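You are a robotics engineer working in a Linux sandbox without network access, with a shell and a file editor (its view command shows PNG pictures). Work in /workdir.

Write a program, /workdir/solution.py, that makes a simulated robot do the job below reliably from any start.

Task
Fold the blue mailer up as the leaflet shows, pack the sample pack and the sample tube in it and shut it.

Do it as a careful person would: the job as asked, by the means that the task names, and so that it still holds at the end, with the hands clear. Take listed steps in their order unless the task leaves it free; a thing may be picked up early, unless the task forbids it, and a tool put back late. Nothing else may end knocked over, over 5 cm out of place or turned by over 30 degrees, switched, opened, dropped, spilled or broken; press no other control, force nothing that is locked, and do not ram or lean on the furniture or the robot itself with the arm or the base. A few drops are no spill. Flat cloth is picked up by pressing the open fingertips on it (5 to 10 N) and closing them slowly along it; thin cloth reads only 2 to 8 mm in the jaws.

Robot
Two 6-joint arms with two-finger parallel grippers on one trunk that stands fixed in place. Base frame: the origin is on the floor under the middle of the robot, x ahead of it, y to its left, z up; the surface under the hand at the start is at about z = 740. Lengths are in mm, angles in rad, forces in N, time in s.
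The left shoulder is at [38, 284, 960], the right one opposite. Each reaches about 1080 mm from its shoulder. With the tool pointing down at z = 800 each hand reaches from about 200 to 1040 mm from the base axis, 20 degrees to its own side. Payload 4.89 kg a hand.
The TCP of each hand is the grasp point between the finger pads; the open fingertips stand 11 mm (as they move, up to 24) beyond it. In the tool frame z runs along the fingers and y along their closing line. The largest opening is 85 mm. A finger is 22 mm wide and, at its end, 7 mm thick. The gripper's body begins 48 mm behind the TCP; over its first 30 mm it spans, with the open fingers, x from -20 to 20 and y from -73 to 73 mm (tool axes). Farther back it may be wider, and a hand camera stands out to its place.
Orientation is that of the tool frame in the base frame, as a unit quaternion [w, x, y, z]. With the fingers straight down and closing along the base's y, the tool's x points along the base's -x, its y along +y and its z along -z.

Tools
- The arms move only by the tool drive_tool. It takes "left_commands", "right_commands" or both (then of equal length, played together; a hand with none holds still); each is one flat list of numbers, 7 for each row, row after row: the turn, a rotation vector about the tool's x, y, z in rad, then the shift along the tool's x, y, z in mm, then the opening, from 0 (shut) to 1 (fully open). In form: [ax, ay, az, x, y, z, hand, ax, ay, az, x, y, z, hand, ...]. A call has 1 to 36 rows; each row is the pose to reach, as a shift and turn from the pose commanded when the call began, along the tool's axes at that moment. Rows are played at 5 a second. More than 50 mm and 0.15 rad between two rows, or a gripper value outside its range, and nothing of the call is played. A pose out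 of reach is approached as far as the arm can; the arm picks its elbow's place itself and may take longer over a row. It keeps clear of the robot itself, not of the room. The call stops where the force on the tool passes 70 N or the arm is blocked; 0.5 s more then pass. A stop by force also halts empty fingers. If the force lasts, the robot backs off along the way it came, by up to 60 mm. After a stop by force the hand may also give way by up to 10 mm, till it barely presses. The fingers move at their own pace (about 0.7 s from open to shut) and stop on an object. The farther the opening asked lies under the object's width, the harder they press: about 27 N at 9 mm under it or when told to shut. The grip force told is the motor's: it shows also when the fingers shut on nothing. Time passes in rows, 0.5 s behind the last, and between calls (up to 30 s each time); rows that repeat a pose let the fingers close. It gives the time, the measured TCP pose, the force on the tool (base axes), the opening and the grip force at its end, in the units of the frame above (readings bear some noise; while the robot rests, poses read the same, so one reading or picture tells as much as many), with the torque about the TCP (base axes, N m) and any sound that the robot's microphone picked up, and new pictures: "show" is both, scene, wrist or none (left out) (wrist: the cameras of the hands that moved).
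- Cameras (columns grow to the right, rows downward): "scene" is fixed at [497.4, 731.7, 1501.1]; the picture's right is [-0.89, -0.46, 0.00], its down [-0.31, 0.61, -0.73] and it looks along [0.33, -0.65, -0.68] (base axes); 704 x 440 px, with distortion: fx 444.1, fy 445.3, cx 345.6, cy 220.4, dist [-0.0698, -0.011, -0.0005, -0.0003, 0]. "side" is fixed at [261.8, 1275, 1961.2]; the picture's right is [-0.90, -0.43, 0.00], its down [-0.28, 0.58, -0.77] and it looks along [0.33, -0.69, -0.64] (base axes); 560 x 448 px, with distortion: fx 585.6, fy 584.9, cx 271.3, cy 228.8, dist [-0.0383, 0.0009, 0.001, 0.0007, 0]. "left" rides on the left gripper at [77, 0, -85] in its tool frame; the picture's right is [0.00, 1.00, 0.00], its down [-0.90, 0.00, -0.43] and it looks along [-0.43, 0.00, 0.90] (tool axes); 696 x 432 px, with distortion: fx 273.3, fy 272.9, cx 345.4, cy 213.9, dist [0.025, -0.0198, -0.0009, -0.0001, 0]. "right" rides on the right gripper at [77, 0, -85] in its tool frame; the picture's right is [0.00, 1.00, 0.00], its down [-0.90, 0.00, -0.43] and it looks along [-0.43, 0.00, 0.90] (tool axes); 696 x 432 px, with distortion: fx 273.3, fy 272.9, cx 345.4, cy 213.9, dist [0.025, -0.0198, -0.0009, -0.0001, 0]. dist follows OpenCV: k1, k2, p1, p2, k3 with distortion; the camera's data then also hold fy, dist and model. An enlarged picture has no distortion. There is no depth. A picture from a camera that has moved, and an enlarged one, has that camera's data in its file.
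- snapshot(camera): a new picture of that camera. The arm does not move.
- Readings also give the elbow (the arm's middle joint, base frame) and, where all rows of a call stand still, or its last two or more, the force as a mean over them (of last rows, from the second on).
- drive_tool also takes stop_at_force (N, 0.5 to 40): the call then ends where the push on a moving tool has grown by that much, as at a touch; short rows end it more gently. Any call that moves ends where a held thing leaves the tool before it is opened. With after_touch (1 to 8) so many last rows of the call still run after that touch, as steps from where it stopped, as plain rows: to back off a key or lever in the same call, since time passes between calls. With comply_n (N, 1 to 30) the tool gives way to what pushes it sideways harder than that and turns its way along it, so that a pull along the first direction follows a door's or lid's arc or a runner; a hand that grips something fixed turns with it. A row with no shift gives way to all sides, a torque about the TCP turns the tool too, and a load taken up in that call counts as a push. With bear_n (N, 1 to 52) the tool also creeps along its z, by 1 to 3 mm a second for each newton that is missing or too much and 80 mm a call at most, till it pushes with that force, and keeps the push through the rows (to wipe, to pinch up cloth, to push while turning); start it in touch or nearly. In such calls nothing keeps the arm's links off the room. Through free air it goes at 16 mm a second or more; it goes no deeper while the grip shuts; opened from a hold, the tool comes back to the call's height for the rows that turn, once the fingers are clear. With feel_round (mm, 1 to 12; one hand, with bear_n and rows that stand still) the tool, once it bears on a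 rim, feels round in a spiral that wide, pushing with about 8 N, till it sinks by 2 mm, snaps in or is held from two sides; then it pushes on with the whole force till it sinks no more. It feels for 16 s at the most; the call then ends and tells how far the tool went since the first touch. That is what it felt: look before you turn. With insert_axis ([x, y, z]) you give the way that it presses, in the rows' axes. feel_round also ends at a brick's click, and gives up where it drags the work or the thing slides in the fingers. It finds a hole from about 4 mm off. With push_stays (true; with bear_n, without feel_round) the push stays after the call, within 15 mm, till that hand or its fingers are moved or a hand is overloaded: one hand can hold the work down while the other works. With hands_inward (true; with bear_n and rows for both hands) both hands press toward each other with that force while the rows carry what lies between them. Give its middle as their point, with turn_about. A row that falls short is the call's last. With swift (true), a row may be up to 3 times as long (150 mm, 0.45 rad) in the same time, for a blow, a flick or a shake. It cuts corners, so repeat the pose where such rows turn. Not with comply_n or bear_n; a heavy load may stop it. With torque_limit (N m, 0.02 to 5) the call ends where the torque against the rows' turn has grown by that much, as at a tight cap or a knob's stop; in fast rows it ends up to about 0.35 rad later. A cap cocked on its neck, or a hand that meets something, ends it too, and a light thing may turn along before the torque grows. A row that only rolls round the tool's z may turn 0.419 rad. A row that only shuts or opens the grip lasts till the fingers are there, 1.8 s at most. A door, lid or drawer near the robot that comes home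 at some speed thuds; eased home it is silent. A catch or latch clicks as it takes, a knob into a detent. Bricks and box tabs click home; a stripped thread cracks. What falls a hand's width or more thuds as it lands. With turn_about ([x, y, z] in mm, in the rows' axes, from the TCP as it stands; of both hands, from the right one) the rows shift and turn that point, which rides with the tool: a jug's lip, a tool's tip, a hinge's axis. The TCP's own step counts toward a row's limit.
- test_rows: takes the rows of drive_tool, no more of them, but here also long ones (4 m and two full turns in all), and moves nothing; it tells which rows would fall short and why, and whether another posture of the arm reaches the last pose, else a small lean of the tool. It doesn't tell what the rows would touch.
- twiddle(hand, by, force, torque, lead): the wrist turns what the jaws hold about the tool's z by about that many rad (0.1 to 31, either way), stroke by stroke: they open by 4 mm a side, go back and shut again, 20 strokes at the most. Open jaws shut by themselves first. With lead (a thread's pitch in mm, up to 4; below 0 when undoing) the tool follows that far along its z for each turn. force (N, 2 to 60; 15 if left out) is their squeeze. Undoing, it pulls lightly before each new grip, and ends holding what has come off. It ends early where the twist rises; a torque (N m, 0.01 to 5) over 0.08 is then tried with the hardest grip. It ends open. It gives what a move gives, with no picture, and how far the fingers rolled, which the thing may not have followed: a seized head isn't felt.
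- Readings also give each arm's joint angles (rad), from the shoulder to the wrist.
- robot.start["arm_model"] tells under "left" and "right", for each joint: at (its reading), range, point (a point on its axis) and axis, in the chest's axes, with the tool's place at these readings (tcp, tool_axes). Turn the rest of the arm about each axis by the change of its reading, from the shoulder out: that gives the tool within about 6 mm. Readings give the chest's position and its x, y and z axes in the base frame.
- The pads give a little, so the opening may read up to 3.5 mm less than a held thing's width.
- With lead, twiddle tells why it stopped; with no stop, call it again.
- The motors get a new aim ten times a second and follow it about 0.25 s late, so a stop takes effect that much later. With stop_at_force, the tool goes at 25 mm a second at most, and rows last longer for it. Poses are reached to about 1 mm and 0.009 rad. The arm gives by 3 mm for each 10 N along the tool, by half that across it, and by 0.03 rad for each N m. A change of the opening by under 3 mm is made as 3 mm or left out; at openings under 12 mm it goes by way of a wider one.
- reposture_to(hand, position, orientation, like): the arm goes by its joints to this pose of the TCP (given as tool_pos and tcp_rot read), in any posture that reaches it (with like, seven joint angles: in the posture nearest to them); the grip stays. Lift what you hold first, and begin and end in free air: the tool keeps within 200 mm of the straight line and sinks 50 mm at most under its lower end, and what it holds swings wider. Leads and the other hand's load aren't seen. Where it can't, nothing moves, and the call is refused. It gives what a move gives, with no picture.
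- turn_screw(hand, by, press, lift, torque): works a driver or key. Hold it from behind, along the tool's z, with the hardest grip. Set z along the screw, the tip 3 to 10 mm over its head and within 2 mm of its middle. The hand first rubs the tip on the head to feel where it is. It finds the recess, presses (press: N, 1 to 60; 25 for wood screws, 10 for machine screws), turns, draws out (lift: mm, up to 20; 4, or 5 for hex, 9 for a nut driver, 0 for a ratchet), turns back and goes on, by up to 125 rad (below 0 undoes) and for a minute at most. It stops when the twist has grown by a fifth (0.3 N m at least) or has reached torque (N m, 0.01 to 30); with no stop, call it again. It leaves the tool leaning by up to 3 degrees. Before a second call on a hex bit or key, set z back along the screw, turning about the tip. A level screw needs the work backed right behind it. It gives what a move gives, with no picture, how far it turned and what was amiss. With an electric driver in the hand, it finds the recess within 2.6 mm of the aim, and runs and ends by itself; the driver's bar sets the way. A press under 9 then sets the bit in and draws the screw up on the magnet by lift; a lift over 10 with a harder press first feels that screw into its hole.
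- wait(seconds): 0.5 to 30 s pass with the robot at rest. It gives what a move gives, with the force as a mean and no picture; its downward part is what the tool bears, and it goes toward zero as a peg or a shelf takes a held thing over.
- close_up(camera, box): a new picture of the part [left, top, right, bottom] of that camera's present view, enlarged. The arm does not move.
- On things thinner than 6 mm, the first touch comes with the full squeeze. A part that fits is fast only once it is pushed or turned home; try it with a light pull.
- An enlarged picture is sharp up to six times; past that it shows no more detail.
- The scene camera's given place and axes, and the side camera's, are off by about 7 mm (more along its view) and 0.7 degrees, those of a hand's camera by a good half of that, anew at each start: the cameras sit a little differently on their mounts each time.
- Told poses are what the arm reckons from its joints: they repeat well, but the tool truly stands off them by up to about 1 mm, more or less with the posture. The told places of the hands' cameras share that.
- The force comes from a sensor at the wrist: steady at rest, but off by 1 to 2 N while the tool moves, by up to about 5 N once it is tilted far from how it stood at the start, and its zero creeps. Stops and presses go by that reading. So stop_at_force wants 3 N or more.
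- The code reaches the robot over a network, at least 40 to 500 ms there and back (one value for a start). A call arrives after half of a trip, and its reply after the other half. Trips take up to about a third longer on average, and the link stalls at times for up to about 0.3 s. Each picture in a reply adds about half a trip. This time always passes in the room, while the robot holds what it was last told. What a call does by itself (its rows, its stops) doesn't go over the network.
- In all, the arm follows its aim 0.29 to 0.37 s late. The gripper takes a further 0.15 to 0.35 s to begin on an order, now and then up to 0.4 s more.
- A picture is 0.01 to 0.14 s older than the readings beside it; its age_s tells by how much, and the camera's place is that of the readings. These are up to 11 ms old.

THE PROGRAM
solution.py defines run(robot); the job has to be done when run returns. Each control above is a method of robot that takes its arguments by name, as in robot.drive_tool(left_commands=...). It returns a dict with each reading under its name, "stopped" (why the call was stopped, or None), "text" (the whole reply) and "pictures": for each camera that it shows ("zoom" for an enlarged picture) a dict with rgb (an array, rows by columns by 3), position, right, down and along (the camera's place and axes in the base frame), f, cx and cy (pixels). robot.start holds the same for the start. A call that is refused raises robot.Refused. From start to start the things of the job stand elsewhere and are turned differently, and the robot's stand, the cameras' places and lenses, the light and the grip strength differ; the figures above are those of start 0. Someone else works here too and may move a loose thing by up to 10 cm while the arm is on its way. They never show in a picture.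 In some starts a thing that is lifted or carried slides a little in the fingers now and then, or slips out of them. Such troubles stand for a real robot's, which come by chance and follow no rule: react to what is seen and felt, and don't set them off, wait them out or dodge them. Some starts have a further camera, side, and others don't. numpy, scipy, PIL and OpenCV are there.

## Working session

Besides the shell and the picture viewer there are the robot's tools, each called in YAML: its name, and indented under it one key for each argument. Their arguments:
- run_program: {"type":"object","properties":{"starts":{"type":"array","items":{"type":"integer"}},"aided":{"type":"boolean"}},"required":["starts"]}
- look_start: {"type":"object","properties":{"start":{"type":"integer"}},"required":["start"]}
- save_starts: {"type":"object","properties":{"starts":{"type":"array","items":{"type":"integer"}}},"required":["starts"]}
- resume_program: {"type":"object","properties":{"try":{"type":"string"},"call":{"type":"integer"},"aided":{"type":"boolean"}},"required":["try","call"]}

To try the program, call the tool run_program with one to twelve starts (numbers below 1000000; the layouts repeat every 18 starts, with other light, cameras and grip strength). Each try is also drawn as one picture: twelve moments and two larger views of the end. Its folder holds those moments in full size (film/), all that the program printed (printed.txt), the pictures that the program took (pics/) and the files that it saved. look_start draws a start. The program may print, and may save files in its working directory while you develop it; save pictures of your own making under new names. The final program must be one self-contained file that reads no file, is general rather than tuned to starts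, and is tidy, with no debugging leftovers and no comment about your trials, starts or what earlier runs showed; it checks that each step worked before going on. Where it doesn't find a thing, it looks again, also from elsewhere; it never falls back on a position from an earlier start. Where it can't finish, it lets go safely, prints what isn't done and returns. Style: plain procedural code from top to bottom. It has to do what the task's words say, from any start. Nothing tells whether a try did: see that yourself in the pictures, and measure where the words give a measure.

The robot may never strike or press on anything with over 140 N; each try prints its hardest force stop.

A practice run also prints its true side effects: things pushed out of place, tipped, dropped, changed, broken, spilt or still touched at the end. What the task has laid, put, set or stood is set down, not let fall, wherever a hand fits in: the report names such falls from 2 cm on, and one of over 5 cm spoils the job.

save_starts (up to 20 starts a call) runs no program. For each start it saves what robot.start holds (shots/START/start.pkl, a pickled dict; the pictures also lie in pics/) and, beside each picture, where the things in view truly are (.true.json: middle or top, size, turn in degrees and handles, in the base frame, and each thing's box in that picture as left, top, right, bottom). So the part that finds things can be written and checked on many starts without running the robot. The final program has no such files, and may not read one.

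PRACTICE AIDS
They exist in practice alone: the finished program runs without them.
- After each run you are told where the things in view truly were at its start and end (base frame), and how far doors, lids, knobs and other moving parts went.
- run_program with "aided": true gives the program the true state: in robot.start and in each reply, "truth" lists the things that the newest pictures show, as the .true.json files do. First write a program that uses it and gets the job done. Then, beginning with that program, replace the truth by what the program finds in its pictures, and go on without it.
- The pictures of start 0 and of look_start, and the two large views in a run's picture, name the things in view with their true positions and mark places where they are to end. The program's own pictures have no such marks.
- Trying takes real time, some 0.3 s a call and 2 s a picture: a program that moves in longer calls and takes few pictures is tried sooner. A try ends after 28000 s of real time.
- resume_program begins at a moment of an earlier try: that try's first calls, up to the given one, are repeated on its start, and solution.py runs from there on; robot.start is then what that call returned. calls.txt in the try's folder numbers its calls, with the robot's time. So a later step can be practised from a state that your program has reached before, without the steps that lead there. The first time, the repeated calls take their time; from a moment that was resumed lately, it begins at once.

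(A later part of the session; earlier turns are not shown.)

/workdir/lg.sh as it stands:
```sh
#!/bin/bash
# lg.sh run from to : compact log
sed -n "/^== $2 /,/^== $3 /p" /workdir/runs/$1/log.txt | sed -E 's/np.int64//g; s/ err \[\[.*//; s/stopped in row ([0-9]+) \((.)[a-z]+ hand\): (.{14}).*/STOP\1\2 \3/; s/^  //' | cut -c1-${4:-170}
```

```bash
cd /workdir && cat src/p5*.py
```

```text
# ---------------------------------------------------------------- laying the mailer out

def lies_at(place, depth):
    """Whether the mailer lies squarely before the robot, with the middle of its base this far behind the table's edge."""
    per_degree, allowed = (4, 8) if depth == OVERHANGING else (1.5, 12)
    return abs(place[0] - now['edge'] - depth) + per_degree * abs(wrap(place[2] + 90)) < allowed and abs(place[1]) < 20


def in_notch(corner, place, gap, height, way=1):
    return tips_at((*(corner + gap * np.sign(corner)), height), DOWN, (way, 0, 0), place=place)


def plan_slide(place):
    """The notches for the left and the right hand, and the places that the blank passes in one go."""
    def reach(pair, place):
        return min(spare_reach(s, in_notch(corner, place, 5, 40)) for s, corner in zip(SIDES, pair))

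    wanted = wrap(-90 - place[2])
    options = []
    for pair in CORNER_PAIRS + [pair[::-1] for pair in CORNER_PAIRS]:
        line = wrap(place[2] + 90 + np.degrees(np.arctan2(pair[1][1] - pair[0][1], pair[1][0] - pair[0][0])))
        swing = np.clip(wanted, -47 - line, 47 - line)
        if abs(line) < 52:
            cost = min(abs(wanted - swing), 25) + 0.3 * abs(wanted - swing) + 0.3 * max(abs(line), abs(line + swing))
            options.append((cost + 9 * max(0, 5 - reach(pair, place)), pair, swing))
    _, pair, swing = min(options)
    start, goal = to_base(BLANK_MIDDLE, place)[:2], vec(now['edge'] + FOLDING + BLANK_MIDDLE[1], 0)
    if abs(wanted) > 50:
        goal[0] = max(min(goal[0], 750), now['edge'] + 100)
    path = [(*middle, place[2]) for middle in np.linspace(start, goal, int(np.linalg.norm(goal - start) / 15) + 2)]
    path += [(*goal, yaw) for yaw in place[2] + np.linspace(0, swing, int(abs(swing) / 3.5) + 2)]
    places = [place]
    for x, y, yaw in path[1:]:
        following = vec(*to_base(np.negative(BLANK_MIDDLE), (x, y, yaw))[:2], wrap(yaw))
        if reach(pair, following) < min(5, reach(pair, places[-1])):
            break
        places.append(following)
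    return np.array(pair), places


def cage_path(s, corner, places):
    """One hand's poses for a slide: down into its notch, along the table with the blank, and out again."""
    midway = places[0][2] + wrap(places[-1][2] - places[0][2]) / 2
    way = 1 if vec(*cos_sin(midway)) @ (-1, -0.3 * s) > 0 else -1
    track = [(places[0], 10)] + [(place, 0) for place in places]
    ahead = np.array([in_notch(corner, *stage, 0)[0][0] for stage in track]) - now['edge']
    # The fingertip bears lightly on the table, lest it ride up on the card; but it must clear the edge to come onto it.
    heights = [1.6 if x < 2 and ahead[i:].max() > x + 3 else -1.2 for i, x in enumerate(ahead)]
    stages = ([(*track[0], height) for height in (150, 40, 14)] + [(*stage, height) for stage, height in zip(track, heights)]
              + [(places[-1], 0, 6), (places[-1], 5, 40)])
    poses = [in_notch(corner, *stage, way) for stage in stages]
    return [within_reach(s, poses[0]), *poses[1:]]


def lay_out_blank():
    """Slides and turns the flat blank, caged between two fingertips, till its front wall overhangs the table's edge."""
    for _ in range(6):
        if lies_at(now['place'], FOLDING):
            return
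        pair, places = plan_slide(now['place'])
        paths = {s: cage_path(s, corner, places) for s, corner in zip(SIDES, pair)}
        move({s: paths[s][:3] for s in SIDES}, show='wrist')
        seen, total = support(hand_views(), now['place'], now['folds'], reach=14)
        if seen > 0.7 * total:
            move({s: paths[s][3:5] for s in SIDES}, step=6)
            if not move({s: paths[s][5:-2] for s in SIDES}, step=16, stop_at_force=16):
                move({s: paths[s][-2:] for s in SIDES}, step=20)
                now['place'] = places[-1]
        look()
    raise Failed('the blank does not come to lie at the edge of the table')


def slide_box(depth):
    """Takes the box by its front wall, draws that upright and slides the box to this depth behind the table's edge."""
    def grip(wall, radius, opening, place=None):
        rise = vec(0, *vec(*cos_sin(wall)) * (-1, 1))
        return tips_at(vec(30, -61.4, 1.5) + radius * rise, -rise, (1, 0, 0), opening, place=place)

    goal = vec(now['edge'] + depth, 0, -90)
    wall = np.clip(now['folds']['front wall'] + 2, 70, 88)
    expect({'front wall': 85})
    move({1: [grip(wall, 150, 36), grip(wall, 42, 36)], -1: [parked(-1)]})
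    move({1: [grip(wall, 42, 0)] * 2})
    if not 1.5 < reading(1, 'opening') < 7:
        raise Failed('the front wall is not in the fingers')
    move({1: [grip(88, 42, 0), grip(88, 42, 0, goal)]}, step=25)
    set_opening(1, 30)
    move({1: [grip(88, 130, 30, goal)]})
    now['place'] = goal
    look()


def bring_box_to(depth):
    for _ in range(3):
        if lies_at(now['place'], depth):
            return
        slide_box(depth)
    raise Failed('the box does not come to lie where it should')


def parked(s):
    return tips_at((s * 300, -40, 200), (-s * 0.3, 0, -1), FRONT, 85)


# ---------------------------------------------------------------- folding

def require(crease, lowest, highest=120):
    if not lowest <= now['folds'][crease] <= highest:
        raise Failed(f"the {crease} stays at {now['folds'][crease]:.0f} degrees")


def behind_front(angle, radius, hinge, u, z):
    """Shut fingers against the underside of what lies in front of a crease at v = hinge and is raised by an angle."""
    cos, sin = cos_sin(angle)
    facing = vec(0, sin, cos)
    point = vec(u, hinge - radius * cos, 1.5 + radius * sin) - 1.5 * facing
    return tips_at(point, z, DOWN, facing=facing, back=np.interp(angle, (15, 35), (6, 0)))


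def crease_back_wall():
    """Holds the back wall down and lifts all that lies before it, so that the lid then stands off the table."""
    def lever(angle):
        return behind_front(angle, 174, 61.4, -25, (0.25, 0.87, -0.42))

    if now['folds']['back wall'] > 19:
        return
    if now['folds']['back wall'] < 4:
        lay_out_blank()
    holder = on_card(-20, 98, 50, (-0.1, -0.1, -1), (1, 1, 0))
    expect({'back wall': 26})
    hold_down(1, holder, [shifted(lever(0), 0, -45, 110), shifted(lever(0), 0, -45, -12)])
    move({-1: [shifted(lever(0), dz=-10), *map(lever, range(0, 71, 10))]}, step=30)
    move({-1: [*map(lever, range(60, -1, -15)), shifted(lever(0), 0, -5, -10), shifted(lever(0), -30, -70, -10)]})
    move({1: [shifted(holder, dz=20)]}, step=5)
    move({1: [shifted(holder, 20, -85, 60)]}, step=20)
    move({1: [shifted(holder, 20, -92, 1), shifted(holder, 20, -92, 1), shifted(holder, 20, -92, 30)]}, step=12)
    look()
    require('back wall', 19)


def behind_back(angle, radius, u, z, back=0):
    """Shut left fingers against the outside of the back wall, the lid or the tuck flap, raised by an angle."""
    cos, sin = cos_sin(angle)
    rise, facing = vec(0, cos, sin), vec(0, -sin, cos)
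    return tips_at(vec(u, 61.4, 1.5) + radius * rise - 1.5 * facing, z, -rise, facing=facing, back=back)


def under_tuck(angle):
    return behind_back(angle, 202, -87.5, (0.8, np.interp(angle, (25, 90), (0.3, 0)), -0.58), back=16)


def fold_back_wall():
    """Raises the back wall by the far end of the lid, then presses the wall itself well past upright."""
    start = np.clip(now['folds']['back wall'] - 11, 12, 64)
    beside = shifted(under_tuck(start), -75, -20, 10)
    expect({'back wall': 84})
    hold_down(1, on_card(0, -28, 70, (0, 0.76, -0.65)), [shifted(beside, -30, -40, 130), beside])
    steep = (0.4, -0.25, -0.88)
    over = [behind_back(*stage, steep) for stage in ((120, 200, -68), (126, 125, -56), (135, 54, -45))]
    move({-1: [*map(under_tuck, np.linspace(start, 110, 10)), *over]}, step=30)
    move({-1: [behind_back(angle, 54, -45, steep) for angle in (144, 153)]}, step=8)
    wait(8)
    move({-1: [behind_back(144, 54, -45, steep), *over[::-1], *map(under_tuck, (110, 95, 80, 70)), shifted(under_tuck(70), -80)]}, step=30)
    move({1: [shifted(now['pose'][1], 0, -40, 80)]})
    look()
    require('back wall', 77, 95)


def fold_front_wall():
    """Lifts the front wall from under its overhanging edge and presses it well past upright."""
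    def push(angle):
        return behind_front(angle, 51, -61.4, -30, (0.4, 0.87, -np.interp(angle, (20, 120), (0.42, 0.9))))

    start = np.clip(now['folds']['front wall'] - 15, 0, 60)
    expect({'front wall': 85})
    hold_down(1, on_card(15, 16, 70), [shifted(push(start), -20, -60, 110), shifted(push(start), 0, -45, -12)])
    move({-1: [shifted(push(start), 0, -start / 6, -10), *map(push, np.linspace(start, 156, 12))]}, step=20)
    wait(8)
    move({-1: [*map(push, (135, 115, 95, 75, 62)), shifted(push(62), 0, -30, 20)]})
    look()
    require('front wall', 77, 95)


def fold_ears(s):
    """Sweeps the two ears of one side round, low down, till they lie almost flat against their walls."""
    def push(end, angle):
        (cos_wall, sin_wall), (cos, sin) = cos_sin(82), cos_sin(angle)
        rise, inward, outward = vec(0, end * cos_wall, sin_wall), vec(0, -end * sin_wall, cos_wall), vec(s, 0, 0)
        facing = cos * inward - sin * outward
        point = vec(s * 100, end * 61.4, 1.5) + 17 * rise + 43 * (cos * outward + sin * inward) - 1.5 * facing
        cos_turn, sin_turn = cos_sin(np.interp(angle, (0, 70, 165), (-8, 0, 38)))
        return tips_at(point, (-s * cos_turn, end * sin_turn, -np.interp(angle, (70, 165), (1.1, 1.5))), DOWN, facing=facing)

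    ears = {-1: f'{HAND[s]} front ear', 1: f'{HAND[s]} back ear'}
    ends = [end for end in ears if now['folds'][ears[end]] < EAR_UP]
    expect({ears[-1]: 76, ears[1]: 90})
    for end in ends:
        start = np.clip(now['folds'][ears[end]] - 20, 0, 40)
        behind = shifted(push(end, start), dv=end * 28 * (1 - start / 60))
        if end == ends[0]:
            hold_down(-s, on_card(-s * 15, -4, 36, (s * 0.25, 0, -1), (-s, 0, 0)), [shifted(behind, s * 50, 0, 130)])
        move({s: [shifted(behind, s * 50, 0, 30), behind, *(push(end, angle) for angle in np.linspace(start, 163, 9))]}, step=25)
        wait(4)
        move({s: [*(push(end, angle) for angle in (140, 115, 90, 70)), shifted(push(end, 70), s * 60, 0, 30)]})
    look()
    for ear in ears.values():
        require(ear, EAR_UP)


def fork(s, u, v, z, slope, opening):
    """Jaws that point inward and down by a slope, one above the other, with the outer fingertip at (u, v, z)."""
    cos, sin = cos_sin(slope)
    return tips_at(vec(s * u, v, z) + vec(-s * sin, 0, cos) * opening / 2, (-s * cos, 0, -sin), FRONT, opening)


def fork_behind_side(s, angle, radius, v, slope, opening):
    cos, sin = cos_sin(angle)
    return fork(s, 103.2 + radius * cos + 2 * sin, v, 1.5 + radius * sin - 2 * cos, slope, opening)


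def crease_side(s):
    """Bends the two creases of a side that would else stay straight: at the foot and at the top of the outer wall."""
    def pinch(wall, top, opening=0, depth=1.8):
        cos, sin = cos_sin(wall + top)
        u, z = vec(103.2, 1.5) + 63.2 * vec(*cos_sin(wall)) + depth * vec(cos, sin)
        return tips_at((s * u, 0, z), (-s * cos, 0, -sin), FRONT, opening)

    outer, top = f'{HAND[s]} outer wall', f'{HAND[s]} wall top'
    bring_box_to(OVERHANGING)
    wall = max(36, now['folds'][outer])
    holder = on_card(-s * 40, 4, 24)
    expect({outer: 42, top: 54})
    if now['folds'][outer] < 20:
        hold_down(-s, holder, [fork(s, 260, -48, 130, 45, 36), fork(s, 260, -48, 50, 36, 36), fork(s, 260, -48, -2, 36, 36)])
        lift = [fork_behind_side(s, angle, 112, v, 36, 36) for angle, v in ((5, -48), (15, -42), (25, -15), (36, 0))]
        move({s: [fork(s, 245, -48, -12, 36, 36), fork(s, 220, -48, -12, 36, 36), *lift]}, step=15)
    else:
        hold_down(-s, holder, [pinch(wall, now['folds'][top], 40, 120), pinch(wall, now['folds'][top], 40, 45)])
    move({s: [pinch(wall, 0, 13, 45)] * 2})
    move({s: [pinch(wall, 0, 13)]}, step=15)
    move({s: [pinch(wall, 0)] * 2})
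    if not 1.5 < reading(s, 'opening') < 7:
        raise Failed(f'the {HAND[s]} inner wall is not in the fingers')
    move({s: [pinch(angle, 0) for angle in (50, 65, 78, 89)]})
    move({-s: [shifted((*holder[:2], 34), dz=15), shifted(holder, dz=110), parked(-s)]})
    move({s: [pinch(*angles) for angles in ((75, 25), (62, 50), (52, 75), (42, 98))]})
    wait(5)
    move({s: [pinch(44, 75), pinch(46, 58)]})
    set_opening(s, 30)
    move({s: [pinch(46, 58, 30, 100)]})
    look()
    require(outer, 28, 60)
    require(top, 38, 75)


def right_back_wall():
    """Tips the back wall forward again after the work on the ears has pushed it back."""
    beside = shifted(under_tuck(64), -90)
    expect({'back wall': 84})
    hold_down(1, on_card(45, -4, 24), [shifted(beside, -30, -90, 50), beside])
    move({-1: [*map(under_tuck, (64, 76, 91, 80)), shifted(under_tuck(80), -90)]}, step=30)
    look()


def close_side(s):
    """Raises the outer wall, rolls the inner wall over the ears and presses it home till its two tabs click."""
    def jaws(z, slope, opening):
        return fork(s, 104.7, -4, z, slope, opening)

    def astride(z):
        return tips_at((s * 94, -4, z), opening=42)

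    outer, top, inner = (f'{HAND[s]} {part}' for part in ('outer wall', 'wall top', 'inner wall'))
    bring_box_to(FOLDING)
    if now['folds']['front wall'] < 81:
        slide_box(FOLDING)
    if now['folds']['back wall'] < 81:
        right_back_wall()
    now['clicks'] = 0
    holder = on_card(-s * 48, -4, 24)
    expect({outer: 90, top: 90, inner: 90})
    if now['folds'][outer] < 80:
        hold_down(-s, holder, [fork(s, 240, -4, 150, 60, 46), fork(s, 215, -4, 48, 34, 46)])
        move({s: [fork(s, 150, -4, 46, 34, 46), jaws(54, 34, 46)]}, step=10)
        move({s: [jaws(53, 50, 42), jaws(52, 66, 37)]}, step=8, swing=0.07)
        move({s: [jaws(46, 80, 32), jaws(36, 90, 28), jaws(24, 90, 29)]}, step=6, swing=0.07)
        if reading(s, 'opening') > 38:
            raise Failed(f'the {inner} does not roll over')
    else:
        hold_down(-s, holder, [astride(140), astride(80)])
    for tightest, depth in ((9.6, 56), (9.0, 54), (8.4, 52)):
        if now['pose'][s][0][2] > TABLE + 70:
            move({s: [astride(80)] * 2 + [astride(24)]}, step=15)
        move({s: [jaws(13, 90, 30)]}, step=8)
        for opening in (24, 18, 14, 10.3, 9.3, 8.3, 7):
            if reading(s, 'opening') > tightest and now['clicks'] < 2:
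                move({s: [jaws(13, 90, opening)] * 2})
        wait(1)
        move({s: [tips_at((s * 99.8, -4, 13), opening=24)] * 2})
        move({s: [tips_at((s * 99.8, -4, 85), opening=24)]})
        move({s: [tips_at((s * 97, -4, 85))] * 2 + [tips_at((s * 97, -4, 70))]})
        move({s: [tips_at((s * 97, -4, depth))]}, step=4)
        move({s: [tips_at((s * 97, -4, 85))]})
        if now['clicks'] >= 2:
            break
    clicks = now['clicks']
    look()
    require(outer, 84, 96)
    if clicks < 2:
        raise Failed(f'the tabs of the {inner} do not click home')
    for name in (outer, top, inner, f'{HAND[s]} front ear', f'{HAND[s]} back ear'):
        now['folds'][name], now['play'][name] = 90, 0


def fold_wing(s):
    """Pushes a wing of the lid round, then takes lid and wing between the jaws and squeezes the wing flat."""
    def push(angle):
        cos, sin = cos_sin(angle)
        facing = vec(-s * sin, -cos, 0)
        return tips_at(vec(s * 92, 59, 118) + 37 * vec(s * cos, -sin, 0) - 1.5 * facing, slant, DOWN, facing=facing)

    def astride(u, opening, gap):
        return tips_at((s * (u + 6.6), 62.9 + gap - opening / 2, 118), slant, DOWN, opening)

    wing, slant = f'{HAND[s]} wing', (-s * 0.8, 0, -0.6)
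    bring_box_to(FOLDING)
    start = np.clip(now['folds'][wing] - 15, 0, 60)
    leaning_back = max(0, 2.1 * (90 - now['folds']['back wall']) - now['folds']['lid'])
    behind = shifted(push(start), dv=20 * (1 - start / 60) + leaning_back)
    expect({wing: 100})
    hold_down(-s, on_card(-s * 18, -24, 44), [shifted(behind, s * 90, -50, 50), shifted(behind, s * 60, 0, 30)])
    move({s: [behind, *map(push, np.linspace(start, 72, 6))]}, step=20)
    move({s: [astride(102, 42, 7)] * 2})
    move({s: [astride(88, 42, 7), astride(70, 38, 5), astride(54, 32, 3)]}, step=15)
    move({s: [astride(54, 24, 1), astride(54, 9.5, 0), astride(54, 9.5, 0)]})
    wait(3)
    move({s: [astride(*stage) for stage in ((54, 26, 2), (58, 36, 4), (80, 44, 6), (110, 44, 6), (170, 44, 6))]}, step=25)
    look()
    require(wing, 92)


def on_rim(s):
    return tips_at((s * 108, -8, 64.2), (-s * 0.42, 0, -0.907), (s, 0, 0), 40)


def along_lid(angle):
    """The way that the lid, or a flap on it, leads when it is tipped forward from upright by an angle."""
    cos, sin = cos_sin(angle)
    return vec(0, -sin, cos)


def fold_tuck():
    """Takes the tuck flap by its edge and bends it to a right angle, no more: its spring is what keeps the lid shut."""
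    def pinch(lid, tuck, opening=0, radius=22):
        point = vec(25, 61.4, 64.5) + 119.6 * along_lid(lid) + radius * along_lid(lid + tuck)
        return tips_at(point, -0.9 * along_lid(lid + tuck) - (0.42, 0, 0), (1, 0, 0), opening)

    bring_box_to(FOLDING)
    lid, tuck = now['folds']['lid'] + now['folds']['back wall'] - 90, now['folds']['tuck']
    expect({'tuck': 47})
    hold_down(-1, on_rim(-1), [shifted(pinch(lid, tuck, 30, 110), 90, -90), pinch(lid, tuck, 30, 110), pinch(lid, tuck, 30, 80)])
    move({1: [pinch(lid, tuck, 30)]})
    move({1: [pinch(lid, tuck)] * 2})
    if not 1.5 < reading(1, 'opening') < 7:
        raise Failed('the tuck flap is not in the fingers')
    move({1: [pinch(-2, angle) for angle in np.linspace(tuck, 96, 6)]})
    move({1: [pinch(-1, 75), pinch(-1, 52)]})
    set_opening(1, 30)
    move({1: [pinch(-1, 52, 30, 90)]})
    look()
    require('tuck', 35, 70)


def shut_lid():
    """With one finger on the lid and one on the tuck flap, tips the lid over and steers the flap in behind the front wall."""
    def astride(lid, tuck, opening, slope):
        outside, closing = along_lid(lid + tuck - 90), along_lid(slope - 90)
        point = hinge + 119.6 * along_lid(lid) + 34 * along_lid(lid + tuck) + outside * (1.5 + 6.5 * max(0, closing @ outside))
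        return tips_at(point + closing * opening / 2, -along_lid(slope), (1, 0, 0), opening)

    def on_lid(lid, opening):
        point = hinge + 88 * along_lid(lid) + 1.5 * along_lid(lid - 90) - along_lid(31 - 90) * opening / 2
        return tips_at(point, -along_lid(31), (1, 0, 0), opening)

    hinge = vec(-10, 61.4, 64.5)
    bring_box_to(FOLDING)
    stages = np.array([(0, 45, 48, 0), (2, 55, 48, 0), (5, 70, 48, 0), (10, 85, 48, 0), (20, 95, 48, 0), (35, 104, 46, 5),
                       (48, 112, 43, 14), (57, 116, 42, 22), (63, 116, 42, 28), (68, 112, 43, 31)], float)
    lid = np.clip(now['folds']['lid'] - 4, 0, 56)
    first = astride(lid, now['folds']['tuck'], 52, np.interp(lid, stages[:, 0], stages[:, 3]))
    expect({'lid': 90, 'tuck': 90})
    hold_down(-1, on_rim(-1), [shifted(first, 90, -90, 70), shifted(first, dz=60), shifted(first, dz=8)])
    for stage in stages[stages[:, 0] > lid]:
        move({1: [astride(*stage)]}, step=10)
    move({1: [on_lid(*stage) for stage in ((69, 50), (71, 62), (76, 66), (83, 66), (90, 66), (93, 66))]}, step=8)
    wait(8)
    move({1: [shifted(on_lid(90, 66), 0, -15, 100)]})
    now['folds']['tuck'] = 90
    look()
    require('lid', 84)


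# ---------------------------------------------------------------- the job

STEPS = [('find the mailer', survey),
         ('clear the tube out of the way', clear_the_way, TUBE),
         ('clear the pack out of the way', clear_the_way, PACK),
         ('lay the blank out', lay_out_blank),
         ('crease the back wall', crease_back_wall),
         ('fold the back wall up', fold_back_wall),
         ('fold the front wall up', fold_front_wall),
         ('fold the left ears in', fold_ears, -1),
         ('fold the right ears in', fold_ears, 1),
         ('crease the left side', crease_side, -1),
         ('crease the right side', crease_side, 1),
         ('close the left side', close_side, -1),
         ('close the right side', close_side, 1),
         ('fold the left wing', fold_wing, -1),
         ('fold the right wing', fold_wing, 1),
         ('pack the tube', pack, TUBE),
         ('pack the pack', pack, PACK),
         ('fold the tuck flap', fold_tuck),
         ('shut the lid', shut_lid)]


def recover():
    """After a step went wrong: sets down what is held, gets the hands clear and sees how things stand."""
    for action in (let_go, back_off, look):
        try:
            action()
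        except (Failed, now['robot'].Refused) as trouble:
            print(f'while getting clear: {trouble}')


def let_go():
    if now['held'] is not None:
        set_down(now['held'])


def run(robot):
    now.clear()
    now.update(robot=robot, reply=robot.start, clicks=0, held=None, unsure={}, place=vec(760, 0, -90), views=[],
               folds=dict.fromkeys(CREASES, 0.0), play=dict.fromkeys(CREASES, 0), mount={s: np.zeros(6) for s in SIDES},
               pose={s: (None, None, 85) for s in SIDES})
    adopt_measured_poses()
    for number, (what, step, *arguments) in enumerate(STEPS):
        for _ in range(4):
            try:
                step(*arguments)
                break
            except (Failed, robot.Refused) as trouble:
                print(f'{what}: {trouble}')
                recover()
        else:
            print('Not done: ' + ', '.join(left[0] for left in STEPS[number:]) + '.')
            return
    print('The mailer is folded, packed and shut.')
```

```bash
cd /workdir && cat src/dev_tail.py; cat ms.py; cat m3.py; cat lg2.sh
```

```text
# ================= DEV
import sys, os, pickle, glob, time, traceback
DEV = dict(n=0, old={}, t0=time.time())
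def dlog(*a):
    with open('log.txt', 'a') as f: f.write(' '.join(map(str, a)) + '\n')
def short(n):
    n = n.replace('blue mailer ', '')
    return {'lid': 'lid', 'tuck': 'tf', 'left wing': 'llw', 'right wing': 'rlw'}.get(n) or ''.join(w[0] for w in n.split())
def truth(): return {t['name']: t for t in now['reply'].get('truth', [])}
_note = note
def note(r):
    _note(r); DEV['n'] += 1; f = sys._getframe(1)
    while f.f_code.co_name in ('move', 'wait', 'set_opening'): f = f.f_back
    DEV['where'] = f'{f.f_code.co_name}:{f.f_lineno}'; DEV['pending'] = True
    T = truth(); a = {short(k): t['now'] for k, t in T.items() if 'now' in t}
    ch = {k: v for k, v in a.items() if abs(v - DEV['old'].get(k, 0)) > 1.5}; DEV['old'].update(ch); s = ' '.join(f'{k}={v:.0f}' for k, v in ch.items())
    if 'close_side' in DEV['where']: h = 'lr'[DEV['step'] % 2 == 0]; s += ' <' + ' '.join(f"{a.get(h + k, -1):.1f}" for k in ('ow', 'wt', 'iw')) + '>'
    for k in ('blue mailer', PACK, TUBE):
        if k in T:
            v = np.r_[T[k]['centre'], T[k]['yaw'], T[k].get('tilt', 0)]
            if np.abs(v - DEV['old'].get(k, 0)).max() > 1.5: DEV['old'][k] = v; s += f' {k.split()[1]}{np.round(v).astype(int).tolist()}'
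    M = turn(UP, now['place'][2])
    F = ' '.join(f"{HAND[h][0]}{np.round(M.T @ reading(h, 'wrist_force')).astype(int).tolist()}w{reading(h, 'opening'):.1f}".replace(' ', '') for h in SIDES)
    extra = [l[:160] for l in r['text'].splitlines() if 'heard' in l or 'reach' in l] + ([r['stopped'][:90]] if r['stopped'] else [])
    dlog(f"  {DEV['n']} {r['time_s']} {DEV['where']} {s} | {F}", *extra)
_measure = measure
def measure(views, expected):
    t = time.process_time(); ok = _measure(views, expected); T = truth(); m = T.get('blue mailer')
    err = [np.round(M, 1).tolist() for h in SIDES for M in [np.array(reading(h, 'tool_pos')) - now['pose'][h][0]]]
    a = {short(k): t['now'] for k, t in T.items() if 'now' in t}
    d = ' '.join(f"{short(k)}={v:.0f}" + (f"({a[short(k)]:.0f})" if short(k) in a else '') for k, v in now['folds'].items() if now['play'][k])
    dlog('MEASURE', ok, np.round(now['place'], 1).tolist(), (m['centre'][:2], m['yaw']) if m else '', support(views, now['place'], now['folds']), d, 'err', err, f'{time.process_time() - t:.1f}s')
    return ok
_find_item = find_item
def find_item(views, name, *a, **k):
    r = _find_item(views, name, *a, **k); t = truth().get(name)
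    dlog('ITEM', name, None if r is None else np.round(r).tolist(), (t['centre'], t['yaw']) if t else ''); return r
_support = support
def support(views, place, folds, reach=2):
    r = _support(views, place, folds, reach)
    if reach > 4: dlog('SUPPORT', reach, r)
    return r
def key(r): return np.r_[r['left_tool_pos'], r['right_tool_pos'], r['time_s'] * .5]
def keep(number):
    state = {k: v for k, v in now.items() if k not in ('robot', 'reply', 'views')}
    views = [(v['side'], {k: x for k, x in v.items() if k not in ('side', 'purity', 'blueness', 'dark', 'grey', PACK, TUBE)}) for v in now['views']]
    name = f"/workdir/states/{os.path.basename(os.getcwd())}_{number}"
    pickle.dump((number, state, views, DEV['old']), open(name + '.pkl', 'wb')); np.save(name + '.npy', key(now['reply']))
def run(robot):
    now.clear()
    now.update(robot=robot, reply=robot.start, clicks=0, held=None, unsure={}, place=vec(760, 0, -90), views=[],
               folds=dict.fromkeys(CREASES, 0.0), play=dict.fromkeys(CREASES, 0), mount={s: np.zeros(6) for s in SIDES},
               pose={s: (None, None, 85) for s in SIDES})
    adopt_measured_poses(); first = 0
    if robot.start['time_s'] > 1:
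        d, f = min((np.linalg.norm(np.load(f) - key(robot.start)) - 1e-3 * int(f[:-4].split('_')[-1]), f) for f in glob.glob('/workdir/states/*.npy'))
        first, state, views, DEV['old'] = pickle.load(open(f[:-3] + 'pkl', 'rb')); now.update(state, views=[make_view(*v) for v in views]); dlog('RESUMED', f, d)
        if d > 3: print('no state'); return
    DEV.get('setup', lambda: None)()
    for number, (what, step, *arguments) in enumerate(STEPS):
        if number < first: continue
        if number >= DEV.get('last', 99): return
        DEV['step'] = number; keep(number); dlog('==', number, what, 'after call', DEV['n'], f"real {time.time() - DEV['t0']:.0f}s")
        for _ in range(DEV.get('tries', 4)):
            try:
                step(*arguments)
                break
            except (Failed, robot.Refused) as trouble:
                print(f'{what}: {trouble}'); dlog('TROUBLE', trouble)
                recover()
            except Exception:
                dlog(traceback.format_exc()); print(traceback.format_exc()[-400:]); return
        else:
            print('Not done: ' + what); return
        if number == 0: dlog('edge', now['edge'], now['mount'])
    print('The mailer is folded, packed and shut.')
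"""Runs the final program's steps in my own MuJoCo model, with vision replaced by the model's state."""
import numpy as np, pickle, glob, sys, mysim
src=''.join(open(f).read() for f in sorted(glob.glob('/workdir/src/p*.py')))
G={}; exec(compile(src,'sol','exec'),G); now=G['now']; globals().update({k:v for k,v in G.items() if k[0]!='_'})
SH={n:(''.join(w[0] for w in n.split()) if ' ' in n else n) for n in CREASES}; SH.update({'tuck':'tf','left wing':'llw','right wing':'rlw'})
VIEW=dict(az=215,el=25); CFG=dict(verbose=False,old={},snap=None,n=0)
def st(): return now['reply']['state']
def log(tag):
    s=st(); r=now['robot']; ch={k:v for k,v in s['ang'].items() if abs(v-CFG['old'].get(k,0))>1.5}; CFG['old'].update(ch)
    print(f"{now['reply']['time_s']} {tag}: {np.round(s['c'][:2]).astype(int).tolist()} {s['yaw']:.0f}",' '.join(f'{k}={v:.0f}' for k,v in ch.items()),'|',r.notes())
def measure(views,expected):
    s=st(); now['place']=vec(*s['c'][:2],s['yaw']); now['folds']={n:s['ang'][SH[n]] for n in CREASES}; log('look'); return True
def find_item(views,name,centre,span,lifted=0):
    p,y,t=st()['items'][name[7:]]; return vec(p[0],p[1],y)
def in_box(name): return bool((abs(to_mailer(st()['items'][name[7:]][0])[:2])<(90,55)).all())
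_note=G['note']
def note(r):
    _note(r); CFG['n']+=1
    if len(r['state']['latched'])>CFG.get('lat',0): CFG['lat']=len(r['state']['latched']); now['clicks']+=2
    if CFG['verbose']:
        f=sys._getframe(2); log(f'  {CFG["n"]} {f.f_code.co_name}:{f.f_lineno}')
    if CFG['snap'] and CFG['n'] in CFG['snap']: now['robot'].snap(str(CFG['n']),**VIEW)
def survey():
    for x,y in ((600,200),): move({s:[lifted(s,300),from_above(x,-s*y)] for s in SIDES})
    measure([],{}); 
    for u,v,z in ((240,-108,330),(290,92,340)): move({s:[viewpoint(s,(s*u,v,z),BLANK_MIDDLE)] for s in SIDES})
    now['edge']=now['robot'].args[2]; measure([],{})
G.update(coloured_share=lambda *a:1,measure=measure,find_item=find_item,in_box=in_box,note=note,hand_views=lambda:[],support=lambda *a,**k:(1,1),read=lambda v,l,p:np.full((1,21),200),project=lambda v,p:p)
def new(**kw):
    r=mysim.Robot(**kw); now.clear(); CFG.update(old={},lat=0,n=0)
    now.update(robot=r,reply=r.start,clicks=0,held=None,unsure={},place=vec(760,0,-90),views=[0],folds=dict.fromkeys(CREASES,0.),play=dict.fromkeys(CREASES,0),pose={s:(None,None,85) for s in SIDES},edge=r.args[2])
    adopt_measured_poses(); return r
def save(n): pickle.dump((now,CFG['old'],CFG['lat']),open(f'/tmp/ms_{n}.pkl','wb'))
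def load(n):
    a,CFG['old'],CFG['lat']=pickle.load(open(f'/tmp/ms_{n}.pkl','rb')); now.clear(); now.update(a); CFG['n']=0; return now['robot']
def steps(a,b,tag='s'):
    for i in range(a,b):
        what,f,*args=STEPS[i]; print('==',i,what); (survey if i==0 else f)(*args); now['views']=[0]; save(f'{tag}{i+1}')
LAY={0:((823,76),140,631,(708,411,123),(944,-314,65)),4:((820,30),32,582,(808,428,-172),(747,-313,-56)),12:((758,-5),-115,632,(780,306,178),(969,-342,23)),
 15:((710,154),-101,579,(914,525,30),(782,-155,119)),16:((704,94),-87,581,(906,374,177),(719,-324,-150)),9:((726,102),-64,581,(744,337,90),(740,-263,1)),
 14:((769,3),-131,585,(897,361,41),(747,-311,110)),8:((746,-67),-55,580,(794,280,130),(814,-353,-37)),17:((713,-33),-95,580,(739,266,-25),(945,-298,-164)),2:((760,2),-63,635,(717,403,158),(766,-338,-49))}
def layout(k):
    c,y,e,p,t=LAY[k]; return new(c=c,yaw=y,edge=e,items=(('pack',p[:2],p[2],(85,52,19)),('tube',t[:2],t[2],(136,26,17))))
from ms import *
r=load('x15'); CFG['verbose']=True
try: steps(15,17,'y')
except Failed as e: print('FAILED',e)
#!/bin/bash
./lg.sh $1 $2 $3 400 | sed -E 's/^(MEASURE [A-Za-z]+ [^(]*\([^)]*\)) \(\(([0-9]+)\), \(([0-9]+)\)\).*/\1 \2 \3/; s/\.0\b//g; s/, /,/g' | cut -c1-${4:-150}
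```

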